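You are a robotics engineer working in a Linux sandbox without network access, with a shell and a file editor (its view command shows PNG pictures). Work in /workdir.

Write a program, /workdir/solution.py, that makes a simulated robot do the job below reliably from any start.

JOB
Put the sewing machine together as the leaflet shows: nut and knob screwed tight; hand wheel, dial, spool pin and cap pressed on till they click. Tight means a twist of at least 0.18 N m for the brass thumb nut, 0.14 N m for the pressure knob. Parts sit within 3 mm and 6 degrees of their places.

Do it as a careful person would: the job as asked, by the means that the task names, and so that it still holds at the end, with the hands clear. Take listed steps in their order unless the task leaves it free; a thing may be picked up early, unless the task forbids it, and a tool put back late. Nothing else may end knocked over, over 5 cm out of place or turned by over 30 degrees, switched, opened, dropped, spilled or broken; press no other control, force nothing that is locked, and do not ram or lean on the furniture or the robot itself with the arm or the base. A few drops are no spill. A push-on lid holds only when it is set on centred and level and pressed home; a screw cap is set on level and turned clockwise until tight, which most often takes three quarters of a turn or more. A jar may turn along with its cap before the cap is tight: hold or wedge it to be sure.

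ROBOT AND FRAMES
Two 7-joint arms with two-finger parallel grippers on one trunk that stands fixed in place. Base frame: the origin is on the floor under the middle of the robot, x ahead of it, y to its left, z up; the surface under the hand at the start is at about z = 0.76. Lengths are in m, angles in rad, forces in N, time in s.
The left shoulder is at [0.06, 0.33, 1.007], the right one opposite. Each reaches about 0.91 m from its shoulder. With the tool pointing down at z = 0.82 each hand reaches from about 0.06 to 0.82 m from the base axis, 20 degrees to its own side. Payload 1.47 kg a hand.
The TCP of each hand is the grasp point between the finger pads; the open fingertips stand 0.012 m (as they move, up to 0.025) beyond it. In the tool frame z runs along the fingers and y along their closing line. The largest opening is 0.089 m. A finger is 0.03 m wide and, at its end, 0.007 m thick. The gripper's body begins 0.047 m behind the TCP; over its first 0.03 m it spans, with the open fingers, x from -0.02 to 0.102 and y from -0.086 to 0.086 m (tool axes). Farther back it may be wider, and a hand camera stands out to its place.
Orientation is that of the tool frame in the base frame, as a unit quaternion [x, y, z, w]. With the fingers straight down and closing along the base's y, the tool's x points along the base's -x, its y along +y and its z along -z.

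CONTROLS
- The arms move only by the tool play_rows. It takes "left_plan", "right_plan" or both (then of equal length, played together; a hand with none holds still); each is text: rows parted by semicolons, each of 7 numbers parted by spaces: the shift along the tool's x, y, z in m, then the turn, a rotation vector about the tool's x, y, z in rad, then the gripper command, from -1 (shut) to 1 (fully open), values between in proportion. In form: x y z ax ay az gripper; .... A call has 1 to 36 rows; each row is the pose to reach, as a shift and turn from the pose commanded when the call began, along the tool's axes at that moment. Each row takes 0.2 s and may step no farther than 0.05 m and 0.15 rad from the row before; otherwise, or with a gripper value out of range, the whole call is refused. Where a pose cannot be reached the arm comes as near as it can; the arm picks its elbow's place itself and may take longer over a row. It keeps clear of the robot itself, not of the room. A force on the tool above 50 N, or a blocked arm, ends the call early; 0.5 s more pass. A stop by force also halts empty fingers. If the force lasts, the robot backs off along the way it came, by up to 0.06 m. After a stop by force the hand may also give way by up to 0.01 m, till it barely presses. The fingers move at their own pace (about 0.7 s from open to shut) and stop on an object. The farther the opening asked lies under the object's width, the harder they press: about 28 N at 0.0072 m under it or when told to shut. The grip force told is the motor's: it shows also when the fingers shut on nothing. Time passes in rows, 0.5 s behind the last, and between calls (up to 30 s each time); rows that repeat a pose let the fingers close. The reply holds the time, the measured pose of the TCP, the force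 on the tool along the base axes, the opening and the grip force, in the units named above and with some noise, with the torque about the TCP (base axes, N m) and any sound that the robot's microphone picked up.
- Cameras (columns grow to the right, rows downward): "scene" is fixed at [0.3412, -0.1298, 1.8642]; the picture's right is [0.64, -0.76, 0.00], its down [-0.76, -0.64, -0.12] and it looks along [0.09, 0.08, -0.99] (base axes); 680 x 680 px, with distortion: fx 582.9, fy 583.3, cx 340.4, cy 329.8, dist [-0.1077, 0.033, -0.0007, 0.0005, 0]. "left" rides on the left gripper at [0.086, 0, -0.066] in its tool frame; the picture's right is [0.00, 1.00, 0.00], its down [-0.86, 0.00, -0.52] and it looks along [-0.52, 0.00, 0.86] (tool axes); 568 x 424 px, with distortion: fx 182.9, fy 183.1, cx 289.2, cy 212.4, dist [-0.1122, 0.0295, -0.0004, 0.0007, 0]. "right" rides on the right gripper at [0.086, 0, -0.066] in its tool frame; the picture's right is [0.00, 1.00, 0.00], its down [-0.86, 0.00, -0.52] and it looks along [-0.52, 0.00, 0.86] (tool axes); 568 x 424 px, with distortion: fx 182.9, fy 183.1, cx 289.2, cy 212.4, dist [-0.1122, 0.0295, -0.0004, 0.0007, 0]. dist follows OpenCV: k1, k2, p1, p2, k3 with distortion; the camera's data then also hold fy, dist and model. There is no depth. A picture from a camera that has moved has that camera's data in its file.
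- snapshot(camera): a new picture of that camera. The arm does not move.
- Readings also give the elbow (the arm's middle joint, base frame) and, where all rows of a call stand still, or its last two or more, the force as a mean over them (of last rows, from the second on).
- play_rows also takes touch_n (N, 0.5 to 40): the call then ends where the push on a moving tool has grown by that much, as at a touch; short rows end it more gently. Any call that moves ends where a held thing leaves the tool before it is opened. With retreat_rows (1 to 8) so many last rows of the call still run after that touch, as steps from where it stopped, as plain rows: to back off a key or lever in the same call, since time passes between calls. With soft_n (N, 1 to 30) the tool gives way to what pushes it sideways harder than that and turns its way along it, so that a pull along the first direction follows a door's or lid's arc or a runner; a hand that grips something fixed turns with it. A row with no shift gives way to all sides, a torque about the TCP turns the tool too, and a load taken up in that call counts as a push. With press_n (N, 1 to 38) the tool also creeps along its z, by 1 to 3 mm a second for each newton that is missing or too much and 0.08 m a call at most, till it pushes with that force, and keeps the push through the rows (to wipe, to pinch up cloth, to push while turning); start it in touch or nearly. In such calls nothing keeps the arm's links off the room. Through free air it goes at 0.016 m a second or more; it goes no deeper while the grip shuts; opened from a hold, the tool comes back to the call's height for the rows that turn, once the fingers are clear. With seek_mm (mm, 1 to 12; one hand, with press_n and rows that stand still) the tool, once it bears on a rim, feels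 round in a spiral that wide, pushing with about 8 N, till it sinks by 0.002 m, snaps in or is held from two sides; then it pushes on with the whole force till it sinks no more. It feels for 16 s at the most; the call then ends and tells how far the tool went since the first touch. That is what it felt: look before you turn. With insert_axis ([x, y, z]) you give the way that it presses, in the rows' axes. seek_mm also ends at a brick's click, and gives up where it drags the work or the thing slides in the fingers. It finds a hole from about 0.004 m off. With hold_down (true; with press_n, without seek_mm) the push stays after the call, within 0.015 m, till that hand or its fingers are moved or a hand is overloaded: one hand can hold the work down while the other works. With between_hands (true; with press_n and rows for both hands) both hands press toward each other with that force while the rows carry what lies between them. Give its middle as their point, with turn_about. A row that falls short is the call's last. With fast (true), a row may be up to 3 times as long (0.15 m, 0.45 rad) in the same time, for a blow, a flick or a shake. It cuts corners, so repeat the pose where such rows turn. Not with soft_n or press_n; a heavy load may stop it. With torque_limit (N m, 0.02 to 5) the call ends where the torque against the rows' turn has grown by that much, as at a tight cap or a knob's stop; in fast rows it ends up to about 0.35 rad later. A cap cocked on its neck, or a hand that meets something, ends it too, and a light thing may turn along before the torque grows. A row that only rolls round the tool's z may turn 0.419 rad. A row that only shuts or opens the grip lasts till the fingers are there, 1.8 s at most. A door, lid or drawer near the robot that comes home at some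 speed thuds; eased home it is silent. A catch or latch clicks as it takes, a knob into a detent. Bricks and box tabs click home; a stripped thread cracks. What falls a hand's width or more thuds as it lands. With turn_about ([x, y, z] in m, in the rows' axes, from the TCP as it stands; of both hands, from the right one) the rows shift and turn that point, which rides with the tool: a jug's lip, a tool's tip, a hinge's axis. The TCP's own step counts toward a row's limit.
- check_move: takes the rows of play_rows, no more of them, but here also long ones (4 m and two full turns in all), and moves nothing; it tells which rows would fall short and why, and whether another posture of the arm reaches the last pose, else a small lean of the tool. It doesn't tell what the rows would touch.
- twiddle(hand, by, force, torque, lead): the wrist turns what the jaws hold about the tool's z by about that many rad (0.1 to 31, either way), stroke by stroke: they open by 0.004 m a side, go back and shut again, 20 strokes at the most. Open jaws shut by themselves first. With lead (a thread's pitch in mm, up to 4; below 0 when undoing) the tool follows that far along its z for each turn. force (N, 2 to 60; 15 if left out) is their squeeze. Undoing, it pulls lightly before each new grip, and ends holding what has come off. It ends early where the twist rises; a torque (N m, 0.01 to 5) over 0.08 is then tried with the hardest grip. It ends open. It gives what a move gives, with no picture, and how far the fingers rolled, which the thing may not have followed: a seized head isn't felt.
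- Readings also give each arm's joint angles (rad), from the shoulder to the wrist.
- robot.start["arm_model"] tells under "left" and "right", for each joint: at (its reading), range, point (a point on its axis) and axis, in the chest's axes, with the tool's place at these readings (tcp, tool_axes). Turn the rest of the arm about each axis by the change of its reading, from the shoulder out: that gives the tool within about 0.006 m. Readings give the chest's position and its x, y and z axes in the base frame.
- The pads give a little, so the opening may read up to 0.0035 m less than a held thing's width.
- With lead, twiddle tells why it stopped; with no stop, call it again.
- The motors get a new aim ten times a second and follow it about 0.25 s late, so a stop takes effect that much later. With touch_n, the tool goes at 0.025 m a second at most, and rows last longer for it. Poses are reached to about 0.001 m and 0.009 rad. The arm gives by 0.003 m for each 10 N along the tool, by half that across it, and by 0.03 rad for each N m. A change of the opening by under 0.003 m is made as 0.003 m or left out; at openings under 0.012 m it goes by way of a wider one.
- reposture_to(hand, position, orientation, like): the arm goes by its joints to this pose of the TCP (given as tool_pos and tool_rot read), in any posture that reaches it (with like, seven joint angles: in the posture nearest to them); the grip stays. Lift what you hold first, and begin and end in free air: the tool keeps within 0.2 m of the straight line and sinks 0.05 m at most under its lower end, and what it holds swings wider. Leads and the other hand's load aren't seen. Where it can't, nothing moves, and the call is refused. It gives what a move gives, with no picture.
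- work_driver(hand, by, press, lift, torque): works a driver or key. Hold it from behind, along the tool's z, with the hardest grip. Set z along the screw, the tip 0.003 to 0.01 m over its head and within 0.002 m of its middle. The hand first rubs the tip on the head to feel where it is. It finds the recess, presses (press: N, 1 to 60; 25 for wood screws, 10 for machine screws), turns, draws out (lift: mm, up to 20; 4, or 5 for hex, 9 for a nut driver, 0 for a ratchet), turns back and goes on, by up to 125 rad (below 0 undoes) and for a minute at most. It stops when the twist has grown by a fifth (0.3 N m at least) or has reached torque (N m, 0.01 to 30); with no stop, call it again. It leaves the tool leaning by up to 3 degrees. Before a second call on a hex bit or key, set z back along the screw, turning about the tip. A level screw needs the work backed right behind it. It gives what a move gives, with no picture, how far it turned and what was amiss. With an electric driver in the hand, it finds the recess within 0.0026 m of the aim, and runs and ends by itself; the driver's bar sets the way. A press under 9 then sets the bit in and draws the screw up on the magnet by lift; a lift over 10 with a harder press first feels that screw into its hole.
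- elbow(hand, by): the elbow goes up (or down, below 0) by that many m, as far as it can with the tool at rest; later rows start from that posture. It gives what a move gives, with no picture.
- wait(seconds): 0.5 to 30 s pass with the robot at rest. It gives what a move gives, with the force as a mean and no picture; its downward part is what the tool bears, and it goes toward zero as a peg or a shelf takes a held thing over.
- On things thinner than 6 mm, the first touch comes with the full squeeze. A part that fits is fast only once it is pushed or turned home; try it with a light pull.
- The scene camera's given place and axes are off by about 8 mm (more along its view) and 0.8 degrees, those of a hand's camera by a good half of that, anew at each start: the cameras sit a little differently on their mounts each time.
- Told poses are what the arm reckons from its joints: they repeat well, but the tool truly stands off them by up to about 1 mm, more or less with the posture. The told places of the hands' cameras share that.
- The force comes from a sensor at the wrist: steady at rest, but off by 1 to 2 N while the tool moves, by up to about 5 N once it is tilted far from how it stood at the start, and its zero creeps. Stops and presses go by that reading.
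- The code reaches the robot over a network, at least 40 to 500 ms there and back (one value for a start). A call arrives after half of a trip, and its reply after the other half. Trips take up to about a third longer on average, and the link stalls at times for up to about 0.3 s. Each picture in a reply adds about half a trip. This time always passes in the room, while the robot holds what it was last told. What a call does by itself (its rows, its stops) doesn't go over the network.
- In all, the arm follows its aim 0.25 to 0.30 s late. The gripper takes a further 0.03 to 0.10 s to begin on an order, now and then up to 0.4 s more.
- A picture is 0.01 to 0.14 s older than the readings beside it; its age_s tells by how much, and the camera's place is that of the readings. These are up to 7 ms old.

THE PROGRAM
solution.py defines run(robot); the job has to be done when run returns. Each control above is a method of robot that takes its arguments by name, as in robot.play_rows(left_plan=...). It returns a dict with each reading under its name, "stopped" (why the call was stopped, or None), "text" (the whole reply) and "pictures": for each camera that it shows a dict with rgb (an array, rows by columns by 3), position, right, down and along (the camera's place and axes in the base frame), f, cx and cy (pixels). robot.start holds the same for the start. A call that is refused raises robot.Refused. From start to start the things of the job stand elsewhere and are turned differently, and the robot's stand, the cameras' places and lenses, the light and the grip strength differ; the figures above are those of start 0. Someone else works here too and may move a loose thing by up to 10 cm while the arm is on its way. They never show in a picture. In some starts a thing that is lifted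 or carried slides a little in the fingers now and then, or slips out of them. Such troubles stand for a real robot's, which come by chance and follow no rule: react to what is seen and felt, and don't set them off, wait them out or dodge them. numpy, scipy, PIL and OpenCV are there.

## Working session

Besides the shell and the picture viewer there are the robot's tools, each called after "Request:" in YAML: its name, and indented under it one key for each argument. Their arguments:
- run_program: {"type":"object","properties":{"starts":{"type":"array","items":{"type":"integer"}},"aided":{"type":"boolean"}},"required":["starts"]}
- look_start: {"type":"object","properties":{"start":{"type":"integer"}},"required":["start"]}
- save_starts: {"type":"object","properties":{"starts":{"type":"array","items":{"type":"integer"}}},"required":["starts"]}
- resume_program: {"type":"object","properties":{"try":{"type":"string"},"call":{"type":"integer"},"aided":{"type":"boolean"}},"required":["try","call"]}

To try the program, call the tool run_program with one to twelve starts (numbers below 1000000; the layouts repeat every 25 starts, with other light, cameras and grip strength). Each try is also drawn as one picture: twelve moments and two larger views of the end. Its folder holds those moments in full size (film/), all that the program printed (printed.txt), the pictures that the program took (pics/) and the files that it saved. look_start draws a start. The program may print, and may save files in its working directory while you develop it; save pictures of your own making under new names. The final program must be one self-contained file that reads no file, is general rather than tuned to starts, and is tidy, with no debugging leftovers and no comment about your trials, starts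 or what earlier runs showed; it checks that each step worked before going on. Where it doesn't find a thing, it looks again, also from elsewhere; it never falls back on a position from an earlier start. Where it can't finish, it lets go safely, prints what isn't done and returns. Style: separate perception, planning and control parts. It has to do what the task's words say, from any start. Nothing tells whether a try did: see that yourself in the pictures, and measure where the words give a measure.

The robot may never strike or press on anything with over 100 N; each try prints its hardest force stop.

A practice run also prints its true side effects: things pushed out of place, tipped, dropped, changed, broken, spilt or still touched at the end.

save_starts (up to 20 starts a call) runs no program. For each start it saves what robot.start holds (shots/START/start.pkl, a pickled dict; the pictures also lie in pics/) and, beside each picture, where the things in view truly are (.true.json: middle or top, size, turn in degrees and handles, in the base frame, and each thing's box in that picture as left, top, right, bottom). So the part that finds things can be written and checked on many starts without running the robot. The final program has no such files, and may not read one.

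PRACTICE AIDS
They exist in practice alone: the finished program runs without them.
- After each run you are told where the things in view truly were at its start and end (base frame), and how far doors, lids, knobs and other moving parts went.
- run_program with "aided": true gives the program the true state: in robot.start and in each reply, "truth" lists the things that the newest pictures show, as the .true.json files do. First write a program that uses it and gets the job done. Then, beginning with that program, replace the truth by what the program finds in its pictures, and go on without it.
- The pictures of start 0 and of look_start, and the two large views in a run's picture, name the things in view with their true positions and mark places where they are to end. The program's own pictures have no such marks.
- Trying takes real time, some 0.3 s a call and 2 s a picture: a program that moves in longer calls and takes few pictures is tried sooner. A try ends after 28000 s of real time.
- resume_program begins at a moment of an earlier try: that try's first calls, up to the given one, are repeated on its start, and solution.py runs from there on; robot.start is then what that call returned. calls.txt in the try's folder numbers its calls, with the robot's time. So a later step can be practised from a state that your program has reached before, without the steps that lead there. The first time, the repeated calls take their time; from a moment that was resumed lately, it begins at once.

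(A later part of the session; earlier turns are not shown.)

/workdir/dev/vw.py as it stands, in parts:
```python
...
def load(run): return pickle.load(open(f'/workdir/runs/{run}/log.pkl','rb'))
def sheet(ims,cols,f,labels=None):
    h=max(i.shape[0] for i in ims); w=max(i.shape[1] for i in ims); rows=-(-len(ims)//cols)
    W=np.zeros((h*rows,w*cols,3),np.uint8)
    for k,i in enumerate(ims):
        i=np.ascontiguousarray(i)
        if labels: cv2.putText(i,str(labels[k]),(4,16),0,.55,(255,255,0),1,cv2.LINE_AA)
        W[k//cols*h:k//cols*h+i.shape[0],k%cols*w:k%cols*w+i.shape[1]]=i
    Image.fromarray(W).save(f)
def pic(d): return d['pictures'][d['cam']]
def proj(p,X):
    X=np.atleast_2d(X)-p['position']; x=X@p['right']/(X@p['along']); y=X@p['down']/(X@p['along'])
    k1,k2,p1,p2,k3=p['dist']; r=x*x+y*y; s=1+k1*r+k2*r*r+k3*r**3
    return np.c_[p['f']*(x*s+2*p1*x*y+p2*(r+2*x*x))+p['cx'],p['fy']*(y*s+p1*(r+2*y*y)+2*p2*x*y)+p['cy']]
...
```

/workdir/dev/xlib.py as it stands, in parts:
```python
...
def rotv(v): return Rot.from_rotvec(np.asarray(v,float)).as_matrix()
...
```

```bash
cd /workdir; cat > dev/p0_head.py <<'EOF'
"""Assembles the toy sewing machine of the leaflet with two arms.

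Layout of this file:
  1. geometry    frames, and the shapes of the parts, the kit's board and the hand
  2. perception  fits those shapes to the edges and colours in the pictures
  3. planning    kinematics, clearance, and the choice of hand, grasp and path
  4. control     guarded moves, gripping and feeling parts into place
  5. the job     the leaflet's steps in their order, each checked before the next

Lengths are in metres, except in the shape tables, which are in millimetres.
"""
import math

import cv2
import numpy as np
from scipy import ndimage
from scipy.spatial.transform import Rotation

MM = 0.001
DEG = math.pi / 180
X, Y, Z = np.eye(3)
HANDS = ("left", "right")


# =============================================================================
# 1. Geometry
# =============================================================================

def unit(v):
    v = np.asarray(v, float)
    return v / (np.linalg.norm(v, axis=-1, keepdims=True) + 1e-12)


def turn(vector):
    """Rotation matrix of a rotation vector."""
    return cv2.Rodrigues(np.asarray(vector, float))[0]


def turn_vector(matrix):
    return Rotation.from_matrix(matrix).as_rotvec()


def turn_between(a, b):
    """The shortest rotation that takes direction a to direction b."""
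    a, b = unit(a), unit(b)
    axis = np.cross(a, b)
    if np.linalg.norm(axis) < 1e-6:
        axis = np.cross(a, Y if abs(a[1]) < 0.9 else X)
    return turn(unit(axis) * angle_between(a, b))


def angle_between(a, b):
    return math.acos(np.clip(unit(a) @ unit(b), -1, 1))


def frame(position=(0, 0, 0), axes=None):
    pose = np.eye(4)
    pose[:3, 3] = position
    if axes is not None:
        pose[:3, :3] = axes
    return pose


def frame_mm(position, axis=Z):
    return frame(np.asarray(position, float) * MM, turn_between(Z, axis))


def inverse(pose):
    return frame(-pose[:3, :3].T @ pose[:3, 3], pose[:3, :3].T)


def carry(pose, points):
    return points @ pose[:3, :3].T + pose[:3, 3]


def shifted(pose, shift):
    return frame(pose[:3, 3] + shift, pose[:3, :3])


def nudged(pose, step):
    """The pose after a shift and a turn about its own origin, both along the outer axes."""
    return frame(pose[:3, 3] + step[:3], turn(step[3:]) @ pose[:3, :3])


def difference(pose, origin):
    """The step that nudges origin onto pose."""
    return np.r_[pose[:3, 3] - origin[:3, 3], turn_vector(pose[:3, :3] @ origin[:3, :3].T)]


def heading(angle):
    return np.array([math.cos(angle), math.sin(angle), 0.0])


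class Solids:
    """A set of boxes and cylinders (round about their own z), for sight lines and clearance."""

    def __init__(self, poses=(), halves=(), rounds=()):
        self.poses = np.reshape(poses, (-1, 4, 4))
        self.halves = np.reshape(halves, (-1, 3))
        self.rounds = np.array(rounds, bool)

    def __add__(self, other):
        return Solids(np.r_[self.poses, other.poses], np.r_[self.halves, other.halves],
                      np.r_[self.rounds, other.rounds])

    def at(self, pose):
        return Solids(pose @ self.poses, self.halves, self.rounds)

    def subset(self, keep):
        return Solids(self.poses[keep], self.halves[keep], self.rounds[keep])

    def local(self, points):
        return (points[None] - self.poses[:, None, :3, 3]) @ self.poses[:, :3, :3]

    def distances(self, points):
        """Signed distance from each solid (rows) to each point (columns)."""
        p = np.abs(self.local(points))
        p[self.rounds, :, 0] = np.hypot(p[self.rounds, :, 0], p[self.rounds, :, 1])
        p[self.rounds, :, 1] = -1.0
        p -= self.halves[:, None]
        inside = np.minimum(np.maximum(np.maximum(p[..., 0], p[..., 1]), p[..., 2]), 0)
        np.maximum(p, 0, out=p)
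        return np.sqrt(np.einsum("kni,kni->kn", p, p)) + inside

    def near(self, point, radius):
        return self.subset(self.distances(point[None])[:, 0] < radius)

    def hide(self, points, eye):
        """Which of the points can't be seen from the eye."""
        if not len(self.poses) or not len(points):
            return np.zeros(len(points), bool)
        start = self.local(points)
        ray = self.local(eye[None]) - start + 1e-12
        half = self.halves[:, None] - 0.3 * MM
        a, b = (-half - start) / ray, (half - start) / ray
        enter, leave = np.minimum(a, b).max(-1), np.maximum(a, b).min(-1)
        o, d = start[self.rounds, :, :2], ray[self.rounds, :, :2]
        dd, od = (d * d).sum(-1), (o * d).sum(-1)
        square = od * od - dd * ((o * o).sum(-1) - half[self.rounds, :, 0] ** 2)
        root = np.sign(square) * np.sqrt(np.abs(square))
        enter[self.rounds] = np.maximum(enter[self.rounds], (-od - root) / dd)
        leave[self.rounds] = np.minimum(leave[self.rounds], (-od + root) / dd)
        return ((enter < leave) & (leave > 0) & (enter < 1)).any(0)


class Shape:
    """A rigid thing in its own frame: edge samples, coloured skin samples and solids.

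    An edge sample has a point, a tangent, the normals of the two faces that meet there, the
    radius to which it is rounded, a side (+1 or -1 on the outline of a rod, else 0), a length
    and a weight.  The building methods take millimetres.
    """

    def __init__(self, spacing=2.0):
        self.spacing = spacing
        self.edges = np.zeros((0, 16))
        self.skin = np.zeros((0, 6))
        self.paints = np.zeros(0, object)
        self.solids = Solids()

    def _edge(self, at, points, tangent, n1, n2, length, bevel=0.0, side=0, weight=1.0):
        rows = np.zeros((len(points), 16))
        rows[:, :3] = carry(at, points * MM)
        for column, direction in ((3, tangent), (6, n1), (9, n2)):
            rows[:, column:column + 3] = unit(direction) @ at[:3, :3].T
        rows[:, 12:] = bevel * MM, side, length / len(points) * MM, weight
        self.edges = np.r_[self.edges, rows]

    def _skin(self, at, points, normal, paint):
        if paint:
            normals = np.broadcast_to(unit(normal) @ at[:3, :3].T, points.shape)
            self.skin = np.r_[self.skin, np.c_[carry(at, points * MM), normals]]
            self.paints = np.r_[self.paints, [paint] * len(points)]

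    def _between(self, a, b, spacing=None):
        a, b = np.asarray(a, float), np.asarray(b, float)
        count = max(1, round(np.linalg.norm(b - a) / (spacing or self.spacing) + 0.013))
        return a + np.multiply.outer((np.arange(count) + 0.5) / count, b - a)

    def _around(self, radius, start=0.0, end=2 * math.pi, spacing=None):
        spacing = min(spacing or self.spacing, 0.5 * radius + 0.1) / (radius + 0.1)
        angles = self._between(start, end, spacing)
        return np.c_[np.cos(angles), np.sin(angles), 0 * angles]

    def line(self, a, b, n1=Z, n2=None, bevel=0.0, weight=1.0):
        along = np.subtract(b, a)
        self._edge(np.eye(4), self._between(a, b), along, n1, n1 if n2 is None else n2,
                   np.linalg.norm(along), bevel, weight=weight)
        return self

    def circle(self, centre, radius, axis=Z, n1=(0, 1), n2=(0, 1), bevel=0.0, weight=1.0,
               arc=(0.0, 2 * math.pi)):
        """A round edge; its faces' normals are given as (outward, along the axis)."""
        out = self._around(radius, *arc)
        self._edge(frame_mm(centre, axis), out * radius, np.cross(Z, out),
                   n1[0] * out + n1[1] * Z, n2[0] * out + n2[1] * Z,
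                   radius * (arc[1] - arc[0]), bevel, weight=weight)
        return self

    def rectangle(self, x, y, z, weight=1.0):
        """The outline of a level patch that faces up."""
        corners = [(x[0], y[0], z), (x[1], y[0], z), (x[1], y[1], z), (x[0], y[1], z)]
        for a, b in zip(corners, corners[1:] + corners[:1]):
            self.line(a, b, weight=weight)
        return self

    def spot(self, centre, radius, axis=Z, paint="hole", weight=1.0):
        """The mouth of a hole, or a round mark."""
        points = np.r_[self._around(0.4 * radius, spacing=3.0) * 0.4 * radius]
        self._skin(frame_mm(centre, axis), points, Z, paint)
        return self.circle(centre, radius, axis, weight=weight)

    def box(self, x, y, z, shrink=0.0):
        low, high = np.array([x, y, z], float).T * MM
        half = (high - low) / 2 - shrink * MM
        self.solids += Solids(frame((low + high) / 2), half, [False])
        return self

    def cylinder(self, centre, radius, z, axis=Z):
        pose = frame_mm(centre, axis) @ frame_mm((0, 0, (z[0] + z[1]) / 2))
        self.solids += Solids(pose, np.array([radius, radius, (z[1] - z[0]) / 2]) * MM, [True])
        return self

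    def lathe(self, profile, centre=(0, 0, 0), axis=Z):
        """A round body.  The profile runs up its outside, in rows of (radius, height, weight of
        the edge there, paint of the face that follows)."""
        at = frame_mm(centre, axis)
        knots = np.array([row[:2] for row in profile], float)
        normals = unit(np.diff(knots, axis=0)[:, ::-1] * [1, -1])
        for i, (radius, height, weight, paint) in enumerate(profile):
            if weight:
                self.circle(carry(at, Z * height * MM) / MM, radius, axis, normals[max(i - 1, 0)],
                            normals[min(i, len(normals) - 1)], weight=weight)
            if i == len(normals):
                break
            (next_radius, next_height), normal = knots[i + 1], normals[i]
            if normal[0] > 0.99:
                self.cylinder(centre, min(radius, next_radius), (height, next_height), axis)
                if next_height - height >= 2.5:
                    for side in (-1, 1):
                        self._edge(at, self._between(Z * height, Z * next_height), Z, X, X,
                                   next_height - height, (radius + next_radius) / 2, side)
            for r, z in self._between(knots[i], knots[i + 1], 2 * self.spacing):
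                out = self._around(r, spacing=2 * self.spacing)
                self._skin(at, out * r + Z * z, normal[0] * out + normal[1] * Z, paint)
        return self

    def block(self, x, y, z, paint=None, corner=0.0, bevel=0.0, weights=(1.0, 1.0, 1.0),
              solid=True):
        """A block with upright corners rounded by corner and level edges rounded by bevel.
        The weights are those of its bottom, upright and top edges."""
        centres = [(x[1] - corner, y[1] - corner), (x[0] + corner, y[1] - corner),
                   (x[0] + corner, y[0] + corner), (x[1] - corner, y[0] + corner)]
        for i, centre in enumerate(centres):
            before, out = heading(i * math.pi / 2), heading((i + 1) * math.pi / 2)
            a, b = np.r_[centre, 0] + corner * out, np.r_[centres[(i + 1) % 4], 0] + corner * out
            for height, up, weight in ((z[0], -1, weights[0]), (z[1], 1, weights[2])):
                if weight:
                    self.line(a + Z * height, b + Z * height, out, up * Z, bevel, weight)
                    if corner > 2.5:
                        self.circle((*centre, height), corner, Z, (1, 0), (0, up), bevel, weight,
                                    (i * math.pi / 2, (i + 1) * math.pi / 2))
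            if weights[1]:
                tip = a + corner * before
                self.line(tip + Z * (z[0] + bevel), tip + Z * (z[1] - bevel), before, out, corner,
                          weights[1])
            for height in self._between(z[0] + bevel, z[1] - bevel, 2 * self.spacing):
                self._skin(np.eye(4), self._between(a, b, 2 * self.spacing) + Z * height, out, paint)
        inset = 0.3 * corner + bevel
        for along in self._between(x[0] + inset, x[1] - inset, 2 * self.spacing):
            row = self._between((along, y[0] + inset, 0), (along, y[1] - inset, 0), 2 * self.spacing)
            self._skin(np.eye(4), row + Z * z[1], Z, paint)
            self._skin(np.eye(4), row + Z * z[0], -Z, paint)
        return self.box(x, y, z, 0.3 * bevel) if solid and corner <= bevel else (
            self._rounded_solid(x, y, z, corner, bevel) if solid else self)

    def _rounded_solid(self, x, y, z, corner, bevel):
        cut = 0.6 * corner
        self.box((x[0] + cut, x[1] - cut), y, z, 0.3 * bevel)
        return self.box(x, (y[0] + cut, y[1] - cut), z, 0.3 * bevel)

    def outline(self, eye):
        """Edge points as seen from the eye, and their weights (zero where they face away)."""
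        point, tangent, n1, n2 = (self.edges[:, i:i + 3] for i in (0, 3, 6, 9))
        bevel, side, _, weight = self.edges[:, 12:].T
        mitre = (n1 + n2) / (1 + dot(n1, n2))[:, None]
        core = point - (bevel * (side == 0))[:, None] * mitre
        sight = eye - core
        sight -= dot(sight, tangent)[:, None] * tangent
        lean = np.minimum(bevel / (np.linalg.norm(sight, axis=1) + 1e-9), 1)
        sight = unit(sight)
        facing = (dot(n1, sight) > lean + 0.03) * 1 + (dot(n2, sight) > lean + 0.03)
        across = np.cross(tangent, sight)
        across *= np.where(side == 0, np.sign(dot(across, mitre)), side)[:, None]
        grazing = across * np.sqrt(1 - lean ** 2)[:, None] + sight * lean[:, None]
        rim = (side != 0) | (facing == 1)
        normal = np.where(rim[:, None], grazing, unit(mitre))
        shown = rim | ((facing == 2) & (bevel < 1.1 * MM))
        return core + bevel[:, None] * normal, weight * shown


def dot(a, b):
    return np.einsum("...i,...i->...", a, b)

EOF
cat > /tmp/ortho.py <<'EOF'
import sys; sys.path.insert(0,'/workdir/dev')
from vw import *
from xlib import *
L=load('006_start3')
def cal(i):
    d=L[i]; p=dict(pic(d)); x=np.load(f'/workdir/dev/cal006_{d["cam"]}.npy'); R=np.c_[p['right'],p['down'],p['along']]
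    p['position']=p['position']+R@x[:3]; R=R@rotv(x[3:]); p['right'],p['down'],p['along']=R.T; return p
def ortho(i,o,a,b,ra,rb,s=4,gain=1.2):
    """plane through o with axes a (right), b (up); ranges in mm"""
    u=np.arange(ra[0],ra[1],np.sign(ra[1]-ra[0])/s); v=np.arange(rb[1],rb[0],-1/s); U,V=np.meshgrid(u,v)
    m=proj(cal(i),((np.array(o)+U[...,None]*a+V[...,None]*b)/1000).reshape(-1,3)).reshape(*U.shape,2).astype(np.float32)
    im=np.clip(cv2.remap(pic(L[i])['rgb'],m[...,0],m[...,1],cv2.INTER_CUBIC)*gain,0,255).astype(np.uint8); o=im.copy()
    for k in range(min(ra)//10*10,max(ra),10):
        c=int(abs(k-ra[0])*s); cv2.line(o,(c,0),(c,9999),(0,255,255),1)
        if k%20==0: cv2.putText(im,str(k),(c-12,im.shape[0]-4),0,.4,(255,255,0))
    for k in range(rb[0]//10*10,rb[1],10):
        c=int((rb[1]-k)*s); cv2.line(o,(0,c),(9999,c),(0,255,255),1)
        if k%20==0: cv2.putText(im,str(k),(2,c+4),0,.4,(255,255,0))
    return cv2.addWeighted(im,.75,o,.25,0)
X_,Y_,Z_=np.eye(3)
if __name__=='__main__':
    sheet([ortho(1,[0,0,795],Y_,X_,(150,-140),(370,530),3),ortho(48,[0,0,881],Y_,X_,(150,-140),(510,670),3),
           ortho(5,[0,0,795],Y_,X_,(150,-140),(370,530),3),ortho(36,[0,0,881],Y_,X_,(150,-140),(510,670),3),
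           ortho(44,[0,0,795],Y_,X_,(150,-140),(370,530),3),ortho(45,[570,0,0],Y_,Z_,(150,-140),(760,920),3)],2,'/tmp/a.png',[1,48,5,36,44,45])
EOF
python3 /tmp/ortho.py
```

```text
(no output)
```

View /tmp/a.png

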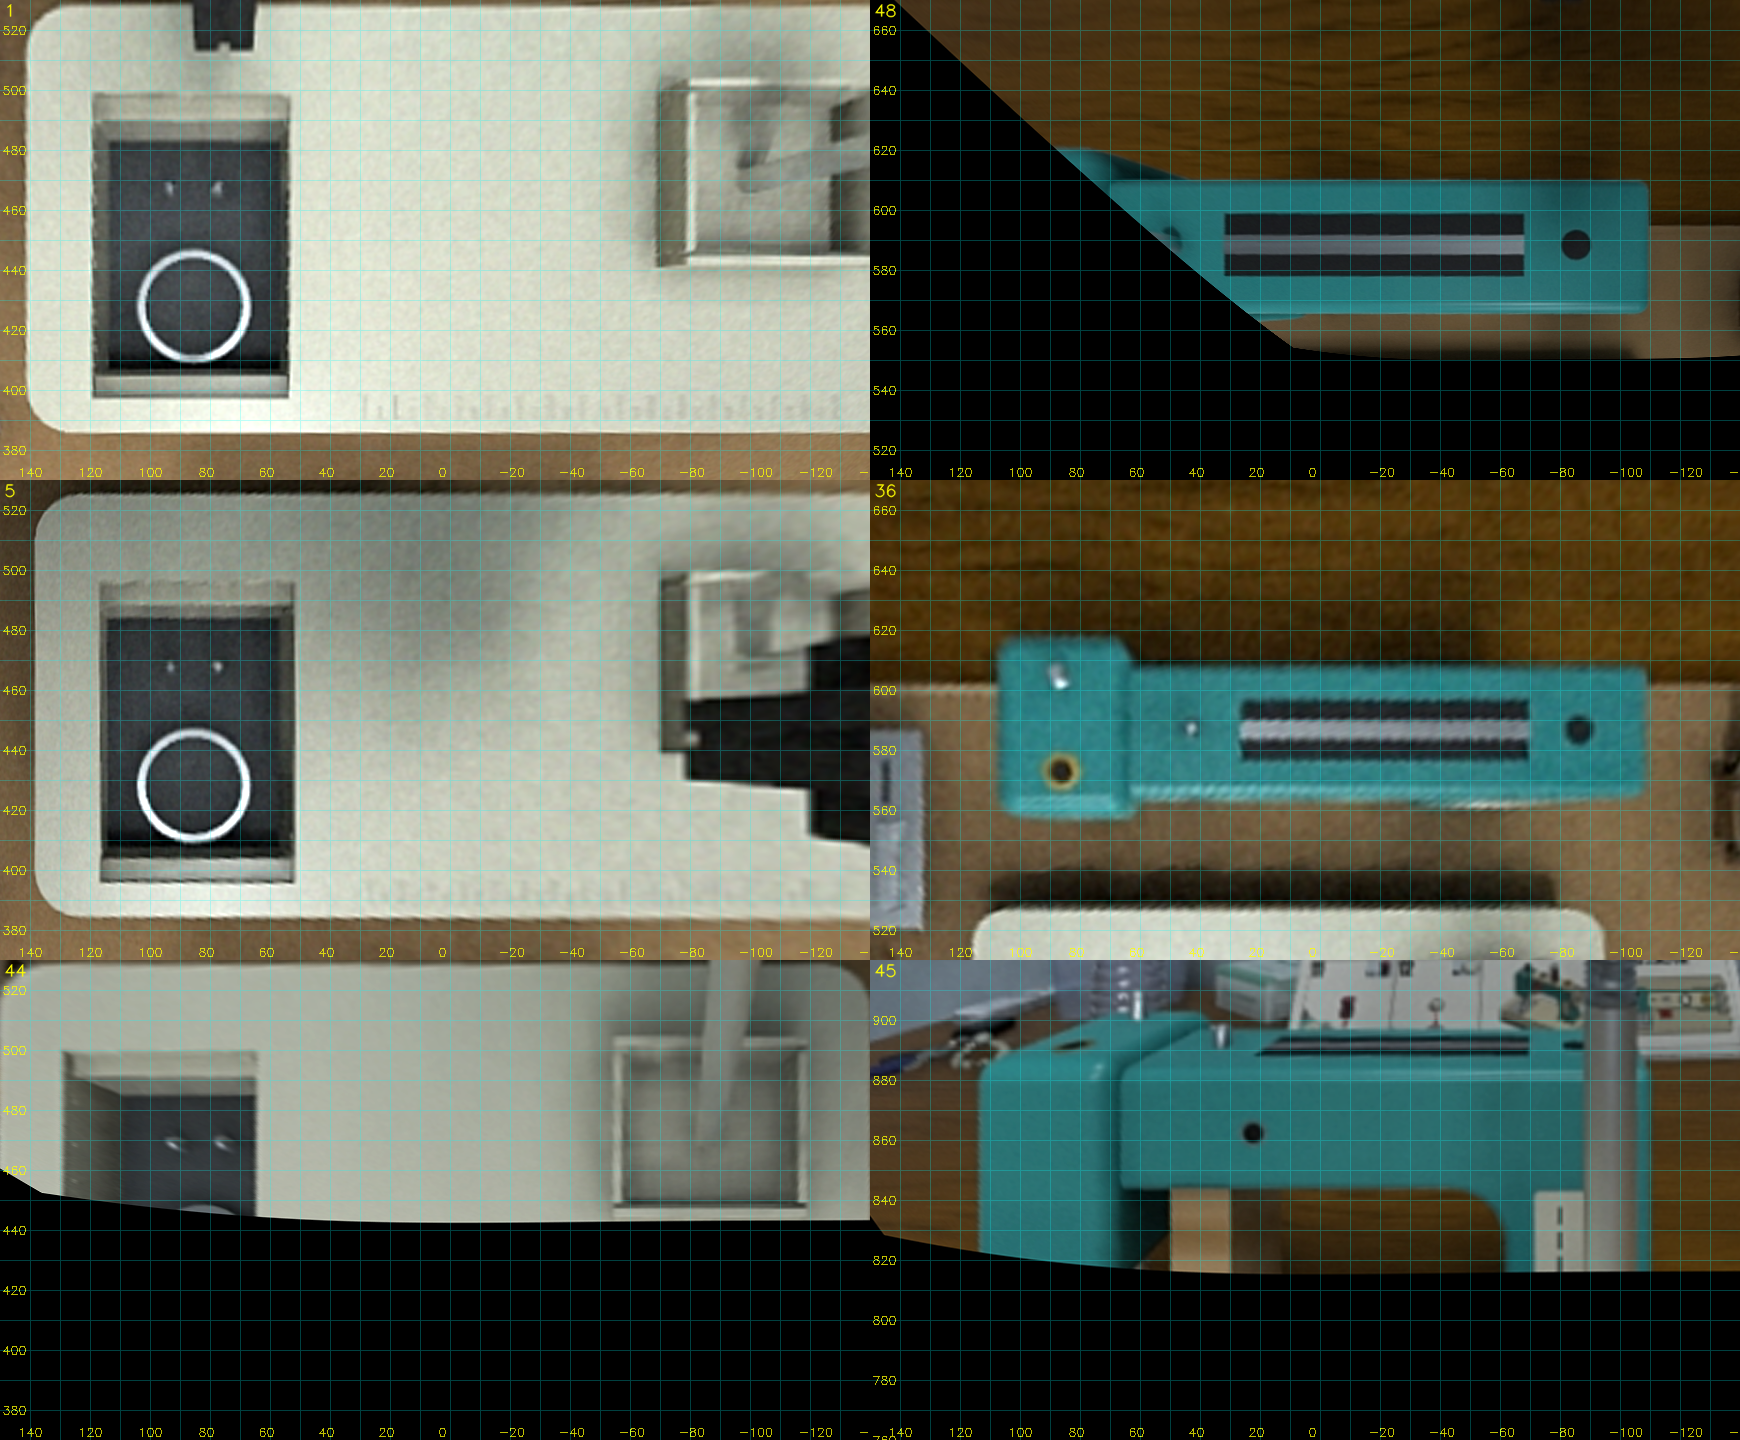

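```bash
cd /workdir; cat > dev/p2_fit.py <<'EOF'

# =============================================================================
# 2. Perception
# =============================================================================

class View:
    """One picture with its camera.  `told` is the camera's pose as the robot tells it; `mount`
    is the correction to it, shared by all pictures of that camera."""

    def __init__(self, picture, mount, blockers=None):
        left, _, right = np.linalg.svd(np.c_[picture["right"], picture["down"], picture["along"]])
        self.told = frame(picture["position"], left @ right)
        self.mount = mount
        self.blockers = blockers or Solids()
        self.focal = np.array([picture["f"], picture.get("fy", picture["f"])])
        self.centre = np.array([picture["cx"], picture["cy"]])
        self.lens = np.array(picture.get("dist", np.zeros(5)), float)
        self.rgb = np.asarray(picture["rgb"])
        self.white = np.ones(3)
        self._maps = None

    @property
    def pose(self):
        return self.told @ self.mount.pose

    @property
    def eye(self):
        return self.pose[:3, 3]

    def maps(self):
        """The smoothed picture and its slopes along columns and rows."""
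        if self._maps is None:
            smooth = cv2.GaussianBlur(self.rgb.astype(np.float32), (0, 0), 0.6)
            self._maps = (smooth, cv2.Scharr(smooth, -1, 1, 0) / 32, cv2.Scharr(smooth, -1, 0, 1) / 32)
        return self._maps

    def project(self, points, pose=None):
        p = carry(inverse(self.pose if pose is None else pose), points)
        depth = np.maximum(p[..., 2], 0.2 * np.linalg.norm(p, axis=-1))
        x, y = p[..., 0] / depth, p[..., 1] / depth
        k1, k2, p1, p2, k3 = self.lens
        r = x * x + y * y
        radial = 1 + r * (k1 + r * (k2 + r * k3))
        return self.centre + self.focal * np.stack([x * radial + 2 * p1 * x * y + p2 * (r + 2 * x * x),
                                                    y * radial + 2 * p2 * x * y + p1 * (r + 2 * y * y)], -1)

    def inside(self, pixels, border=4):
        height, width = self.rgb.shape[:2]
        return ((pixels[..., 0] > border) & (pixels[..., 0] < width - 1 - border)
                & (pixels[..., 1] > border) & (pixels[..., 1] < height - 1 - border))

    def sees(self, points, solids):
        return self.inside(self.project(points)) & ~(solids + self.blockers).hide(points, self.eye)


class Mount:
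    """How a camera truly sits, relative to its told pose."""

    def __init__(self):
        self.pose = np.eye(4)


def sample(image, pixels, method=cv2.INTER_LINEAR):
    grid = pixels.reshape(len(pixels), -1, 2).astype(np.float32)
    values = cv2.remap(image, grid, None, method, borderMode=cv2.BORDER_REPLICATE)
    return values.reshape(pixels.shape[:-1] + image.shape[2:])


def edge_strength(across, along, brightness):
    """How surely a slope across a line, against that along it, is an edge (0 to 1)."""
    power = np.maximum(across ** 2 - 1.5 * along ** 2, 0)
    return power / (power + (1.6 + 0.022 * brightness) ** 2)


class Trace:
    """The edges of a shape that one view shows, and the picture's edges next to each sample."""

    def __init__(self, shape, pose, view, others, reach=None):
        self.view = view
        points, weight = shape.outline(carry(inverse(pose), view.eye))
        index = np.flatnonzero(weight > 0)
        self.index = index[view.sees(carry(pose, points[index]), shape.solids.at(pose) + others)]
        self.points = points[self.index]
        self.pixels = view.project(carry(pose, self.points))
        edges = shape.edges[self.index]
        run = view.project(carry(pose, self.points + edges[:, 3:6] * edges[:, 14:15])) - self.pixels
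        self.weight = weight[self.index] * np.minimum(np.linalg.norm(run, axis=1), 3.0)
        self.tangent = unit(run)
        self.normal = self.tangent[:, ::-1] * [1, -1]
        if reach and len(self.index):
            self._probe(reach)

    def _probe(self, reach):
        offsets = np.arange(-reach - 0.5, reach + 0.6, 0.5)
        line = self.pixels[:, None] + offsets[:, None] * self.normal[:, None]
        spots = line[:, :, None] + np.array([-0.7, 0.7])[:, None] * self.tangent[:, None, None]
        smooth, slope_x, slope_y = self.view.maps()
        gx, gy = (sample(slope, spots, cv2.INTER_CUBIC).mean(2) for slope in (slope_x, slope_y))
        nx, ny = self.normal.T[:, :, None, None]
        across = np.linalg.norm(gx * nx + gy * ny, axis=-1)
        along = np.linalg.norm(gx * ny - gy * nx, axis=-1)
        before, here, after = across[:, :-2], across[:, 1:-1], across[:, 2:]
        peak = (here >= before) & (here > after)
        self.offsets = offsets[1:-1] + peak * 0.25 * (before - after) / (before - 2 * here + after - 1e-6)
        dominance = here / (ndimage.maximum_filter1d(across, 11, axis=1)[:, 1:-1] + 1e-6)
        self.strength = (peak * np.minimum(1, 2.5 * dominance) ** 2
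                         * edge_strength(across, along, sample(smooth, line).mean(-1))[:, 1:-1])

    def misses(self, pixels, spread):
        """For samples now at these pixels: the way to the likeliest edge, and its support."""
        gap = self.offsets - dot(pixels - self.pixels, self.normal)[:, None]
        support = self.strength * np.exp(-0.5 * (gap / spread) ** 2)
        best = support.argmax(1)[:, None]
        return np.take_along_axis(gap, best, 1)[:, 0], np.take_along_axis(support, best, 1)[:, 0]

    def slopes(self, pose):
        """How far each sample moves along its normal as the pose is nudged."""
        points = carry(pose, self.points)
        moved = self.view.project(points[:, None] + np.r_[np.eye(3), [np.zeros(3)]] * 1e-5)
        push = dot(moved[:, :3] - moved[:, 3:], self.normal[:, None]) / 1e-5
        return moved[:, 3], np.c_[push, np.cross(points - pose[:3, 3], push)]


def traces_of(shape, pose, views, others, reach):
    traces = (Trace(shape, pose, view, others, reach) for view in views)
    return [trace for trace in traces if len(trace.index) > 3]


EDGE_NOISE = 0.9


def fit_pose(shape, pose, views, slack, others=Solids(), spreads=(2.5, 1.2, 0.7), prior=None):
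    """The pose near the given one that lays the shape's edges on those of the pictures.  slack
    tells how far it may stray from the prior: three shifts and three turns, along the outer axes."""
    prior = pose if prior is None else prior
    stiffness = np.diag(1 / np.square(slack)) if np.ndim(slack) == 1 else slack
    for spread in spreads:
        traces = traces_of(shape, pose, views, others, math.ceil(2.2 * spread + 0.5))
        for narrowing in (1.0, 0.85, 0.7):
            matrix, pull = stiffness.copy(), stiffness @ difference(prior, pose)
            for trace in traces:
                pixels, slopes = trace.slopes(pose)
                gap, support = trace.misses(pixels, spread * narrowing)
                weight = trace.weight * support / EDGE_NOISE ** 2
                matrix += slopes.T @ (slopes * weight[:, None])
                pull += slopes.T @ (weight * gap)
            pose = nudged(pose, np.linalg.solve(matrix, pull))
    return pose


def edge_support(shape, pose, views, others=Solids()):
    """The length of the shape's edges that the pictures bear out, and the length in view."""
    found = total = 0.0
    for trace in traces_of(shape, pose, views, others, 2):
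        found += trace.weight @ trace.misses(trace.pixels, 0.7)[1]
        total += trace.weight.sum()
    return found, total

EOF
cat > dev/meas.py <<'EOF'
"""dev tool: fit dimensions of a parametric shape to many views"""
import sys,pickle; sys.path.insert(0,'/workdir/dev')
exec(open('/workdir/dev/p0_head.py').read()); exec(open('/workdir/dev/p2_fit.py').read())
from vw import sheet
np.set_printoptions(precision=2,suppress=True,linewidth=170)
def overlay(view,items,c,half,n=360,gain=1.3,others=Solids()):
    u=view.project(np.array([c]))[0]; r=half/np.linalg.norm(c-view.eye)*view.focal[0]/max(.6,unit(c-view.eye)@view.pose[:3,2]); s=n/(2*r)
    M=np.array([[s,0,n/2-s*u[0]],[0,s,n/2-s*u[1]]]); im=np.clip(cv2.warpAffine(view.rgb,M,(n,n),flags=cv2.INTER_CUBIC)*gain,0,255).astype(np.uint8)
    for shape,pose in items:
        t=Trace(shape,pose,view,others,2)
        if len(t.index)<1: continue
        g,sup=t.misses(t.pixels,.7)
        for p,q in zip(t.pixels,sup):
            cv2.circle(im,tuple(np.round((M@np.r_[p,1])*8).astype(int)),8,(0,255,0) if q>.4 else (255,0,0),-1,cv2.LINE_AA,3)
    return im
def measure(build,par,views,free=None,spreads=(3,2,1.2,.8,.7,.7),others=Solids(),sig=3.,mounts=(),per_view=0.,quiet=False):
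    par=dict(par); free=free or list(par); p0=np.array([par[k] for k in free],float); x=p0.copy(); I=np.eye(4)
    def mk(x): 
        r=build(type('P',(),{**par,**dict(zip(free,x))})); return r if isinstance(r,tuple) else (r,I)
    n=len(x); nm=6*len(mounts); nv=3*len(views)*(per_view>0); off=np.zeros(nv); base=[v.told.copy() for v in views]
    for sp in spreads:
        S,T=mk(x); SS=[]
        for k in range(n):
            for h in(1e-3,-1e-3):
                y=x.copy(); y[k]+=h; S2,T2=mk(y)
                if len(S2.edges)==len(S.edges): break
            SS.append((S2,T2,h))
        data=[]
        for vi,v in enumerate(views):
            t=Trace(S,T,v,others,math.ceil(2.2*sp+.5))
            if len(t.index)<4: continue
            J=np.zeros((len(t.index),n+nm+nv))
            for k,(S2,T2,h) in enumerate(SS):
                P=S2.outline(carry(inverse(T2),v.eye))[0][t.index]; J[:,k]=dot(v.project(carry(T2,P))-t.pixels,t.normal)/h
            J[np.abs(J).max(1)>50]=0
            W=carry(T,t.points)
            for mi,m in enumerate(mounts):
                if v.mount is m:
                    for k in range(6):
                        d=np.zeros(6); d[k]=1e-6*(1 if k<3 else 10); J[:,n+6*mi+k]=dot(v.project(W,v.pose@nudged(I,d))-t.pixels,t.normal)/1e-3
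            if nv: J[:,n+nm+3*vi:n+nm+3*vi+3]=-t.slopes(T)[1][:,:3]*1e-3
            data.append((t,J))
        d=np.zeros(n+nm+nv); pri=np.r_[np.ones(n)/sig**2,np.ones(nm)/25,np.ones(nv)/(per_view or 1)**2]; r0=np.r_[p0-x,np.zeros(nm),-off]
        for nar in(1,.9,.8,.7):
            H=np.diag(pri); g=pri*(r0-d)
            for t,J in data:
                gap,sup=t.misses(t.pixels+(J@d)[:,None]*t.normal,sp*nar); w=t.weight*sup/.8; H=H+J.T@(J*w[:,None]); g=g+J.T@(w*gap)
            d+=np.linalg.solve(H,g)
        x+=d[:n]
        for mi,m in enumerate(mounts): m.pose=m.pose@nudged(I,d[n+6*mi:n+6*mi+6]*np.array([1e-3]*3+[1e-2]*3))
        if nv:
            off+=d[n+nm:]
            for vi,v in enumerate(views): v.told=shifted(base[vi],off[3*vi:3*vi+3]*1e-3)
    sd=np.sqrt(np.diag(np.linalg.inv(H)))[:n]; S,T=mk(x); f,tt=edge_support(S,T,views,others)
    if not quiet: print(' '.join(f'{k}={v:.2f}'+(f'(±{s:.1f})' if s>.15 else '') for k,v,s in zip(free,x,sd)),'| support %.2f'%(f/tt))
    measure.off=off.reshape(-1,3)
    par.update(zip(free,x)); return par,S,T
def show(S,T,views,c,half,f='/tmp/a.png',cols=4,n=400,others=Solids(),labels=None):
    sheet([overlay(v,[(S,T)],np.array(c),half,n,others=others) for v in views],cols,f,labels or [getattr(v,'tag','') for v in views])
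_a=math.asin(0.517); LENS=frame([.0863,0,-.0666],np.array([[0,-math.cos(_a),-math.sin(_a)],[1,0,0],[0,-math.sin(_a),math.cos(_a)]]))
def views006():
    L=pickle.load(open('/workdir/runs/006_start3/log.pkl','rb')); M={}
    for h in HANDS:
        M[h]=Mount(); M[h].pose=nudged(np.eye(4),np.load(f'/workdir/dev/cal006_{h}.npy'))
    G=Shape().box((-17,17),(-10,10),(-20,26)).box((-20,20),(-40,40),(-47,-12)).box((-24,24),(-70,70),(-120,-46)).box((-38,38),(-60,60),(-150,-64)).solids
    V={}
    for i,d in enumerate(L):
        if d['cam']=='scene': continue
        v=View(d['pictures'][d['cam']],M[d['cam']]); v.blockers=G.at(v.told@inverse(LENS)); v.tag=i; v.hand=d['cam']; V[i]=v
    return V,M
def near(V,c,k,hand=None,dmax=.3):
    c=np.array(c); L=[v for v in V.values() if (hand is None or v.hand==hand) and v.sees(c[None],Solids())[0] and np.linalg.norm(v.eye-c)<dmax]
    return sorted(L,key=lambda v:np.linalg.norm(v.eye-c))[:k]
EOF
cat > /tmp/m1.py <<'EOF'
exec(open('/workdir/dev/meas.py').read())
V,M=views006()
def bed(p):
    s=Shape(3.0); w=(p.wy-p.ww/2,p.wy+p.ww/2); t=p.top
    s.block((-p.hx,p.hx),(-p.hy,p.hy),(780,t),corner=p.cr,bevel=p.bv,weights=(0,0,1),solid=False)
    s.box((-p.hx,p.hx),(-p.hy+8,w[0]),(769,t),.5).box((-p.hx+8,p.hx-8),(w[1],p.hy),(769,t),.5).box((-p.hx,p.w0),w,(769,t),.5).box((p.w1,p.hx),w,(769,t),.5)
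    s.box((p.w0,p.l0),w,(769,p.ledge)).box((p.l1,p.w1),w,(769,p.ledge))
    s.rectangle((p.w0,p.w1),w,t); s.rectangle((p.l0,p.l1),w,p.floor)
    for x in(p.l0,p.l1): s.line((x,w[0],p.ledge),(x,w[1],p.ledge))
    s.circle((p.rx,p.wy,p.rz),p.ro).circle((p.rx,p.wy,p.rz),p.ri)
    for y in(-p.pd,p.pd): s.lathe([(p.pr,p.floor,0,None),(p.pr,p.floor+5,0,None)],(p.px,p.wy+y,0))
    s.lathe([(p.rr,t+12,0,None),(p.rr,p.rt,1,None),(0,p.rt,0,None)],(p.ox,p.oy,0))
    for k in(0,1):
        a=[p.sa,p.sa-p.st][k]; b=[p.sb,p.sb-p.st][k]; s.rectangle((p.ox-a,p.ox+a),(p.oy-b,p.oy+b),p.sz,.5)
    return s,frame(np.array([p.X,p.Y,0])*MM,turn(Z*p.yaw*.01))
par=dict(X=455,Y=0,yaw=0,hx=65,hy=133,cr=15,bv=1,top=807,wy=85,ww=61,w0=-56,w1=37,l0=-48,l1=29,ledge=804,floor=789,rx=-27,rz=792,ro=19.5,ri=17,px=13,pd=8,pr=2,rr=3.5,rt=947,ox=13,oy=-85,sa=27,sb=28,st=3,sz=816)
vs=[V[i] for i in list(range(1,9))+[9,15,34,42,43,44,45,46,47,48]]
par,S,T=measure(bed,par,vs,spreads=(4,3,3,2,2,1.2,.8,.7),sig=2)
par,S,T=measure(bed,par,vs,spreads=(1.2,.8,.7,.7),mounts=list(M.values()),per_view=.4,sig=1)
print(measure.off); 
for h in M: print(h,difference(M[h].pose,np.eye(4))*np.array([1e3]*3+[57.3]*3))
sheet([overlay(V[i],[(S,T)],np.array(c),h,440) for i,c,h in[(1,[.455,.06,.8],.09),(2,[.445,.085,.8],.06),(6,[.445,.085,.8],.06),(4,[.445,.085,.8],.06),(44,[.468,-.085,.82],.07),(46,[.468,-.085,.82],.07),(45,[.468,-.085,.93],.03),(42,[.468,-.085,.82],.07)]],4,'/tmp/a.png')
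EOF
time python3 /tmp/m1.py
```

```text
X=454.00 Y=0.74 yaw=0.00 hx=64.91 hy=134.73 cr=14.59(±0.2) bv=0.01 top=809.15 wy=84.70 ww=59.70 w0=-54.42 w1=38.08 l0=-48.02 l1=31.54 ledge=804.90 floor=787.58 rx=-26.07 rz=792.17 ro=19.11 ri=16.45 px=13.87 pd=7.87 pr=2.09 rr=3.92 rt=947.99 ox=12.77 oy=-85.98 sa=24.34 sb=26.42 st=0.03 sz=817.86 | support 0.70
X=454.08 Y=0.36 yaw=-0.01 hx=65.20 hy=135.26 cr=14.64 bv=-0.00 top=809.11(±0.3) wy=85.09 ww=60.20 w0=-54.64 w1=38.43 l0=-48.08 l1=31.91 ledge=805.04(±0.3) floor=787.33(±0.3) rx=-26.09 rz=792.09(±0.3) ro=19.17 ri=16.57 px=14.06 pd=7.99 pr=2.15 rr=3.92 rt=946.72(±0.3) ox=12.04 oy=-85.31 sa=23.97 sb=26.05 st=0.00 sz=818.70(±0.3) | support 0.84
[[-0.07 -0.25  0.1 ]
 [ 0.41 -0.18 -0.21]
 [ 0.17  0.07  0.25]
 [ 0.24 -0.09  0.13]
 [ 0.07 -0.06  0.07]
 [ 0.15  0.1  -0.09]
 [ 0.45 -0.13  0.28]
 [ 0.1  -0.01 -0.23]
 [ 0.24  0.34  0.44]
 [ 0.43 -0.13 -0.14]
 [-0.02 -0.19 -0.53]
 [-0.48 -0.12 -0.57]
 [-0.3   0.65  0.16]
 [-0.94 -0.34 -0.06]
 [-0.13 -0.19  0.37]
 [-0.22  0.51  0.14]
 [-0.14  0.07  0.02]
 [ 0.    0.    0.  ]]
left [ 0.76 -2.97 -2.11 -0.01 -0.19 -0.25]
right [-0.37 -0.07 -4.09 -0.1   0.16 -0.74]
real	0m13.686s
user	0m13.601s
sys	0m0.447s
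```

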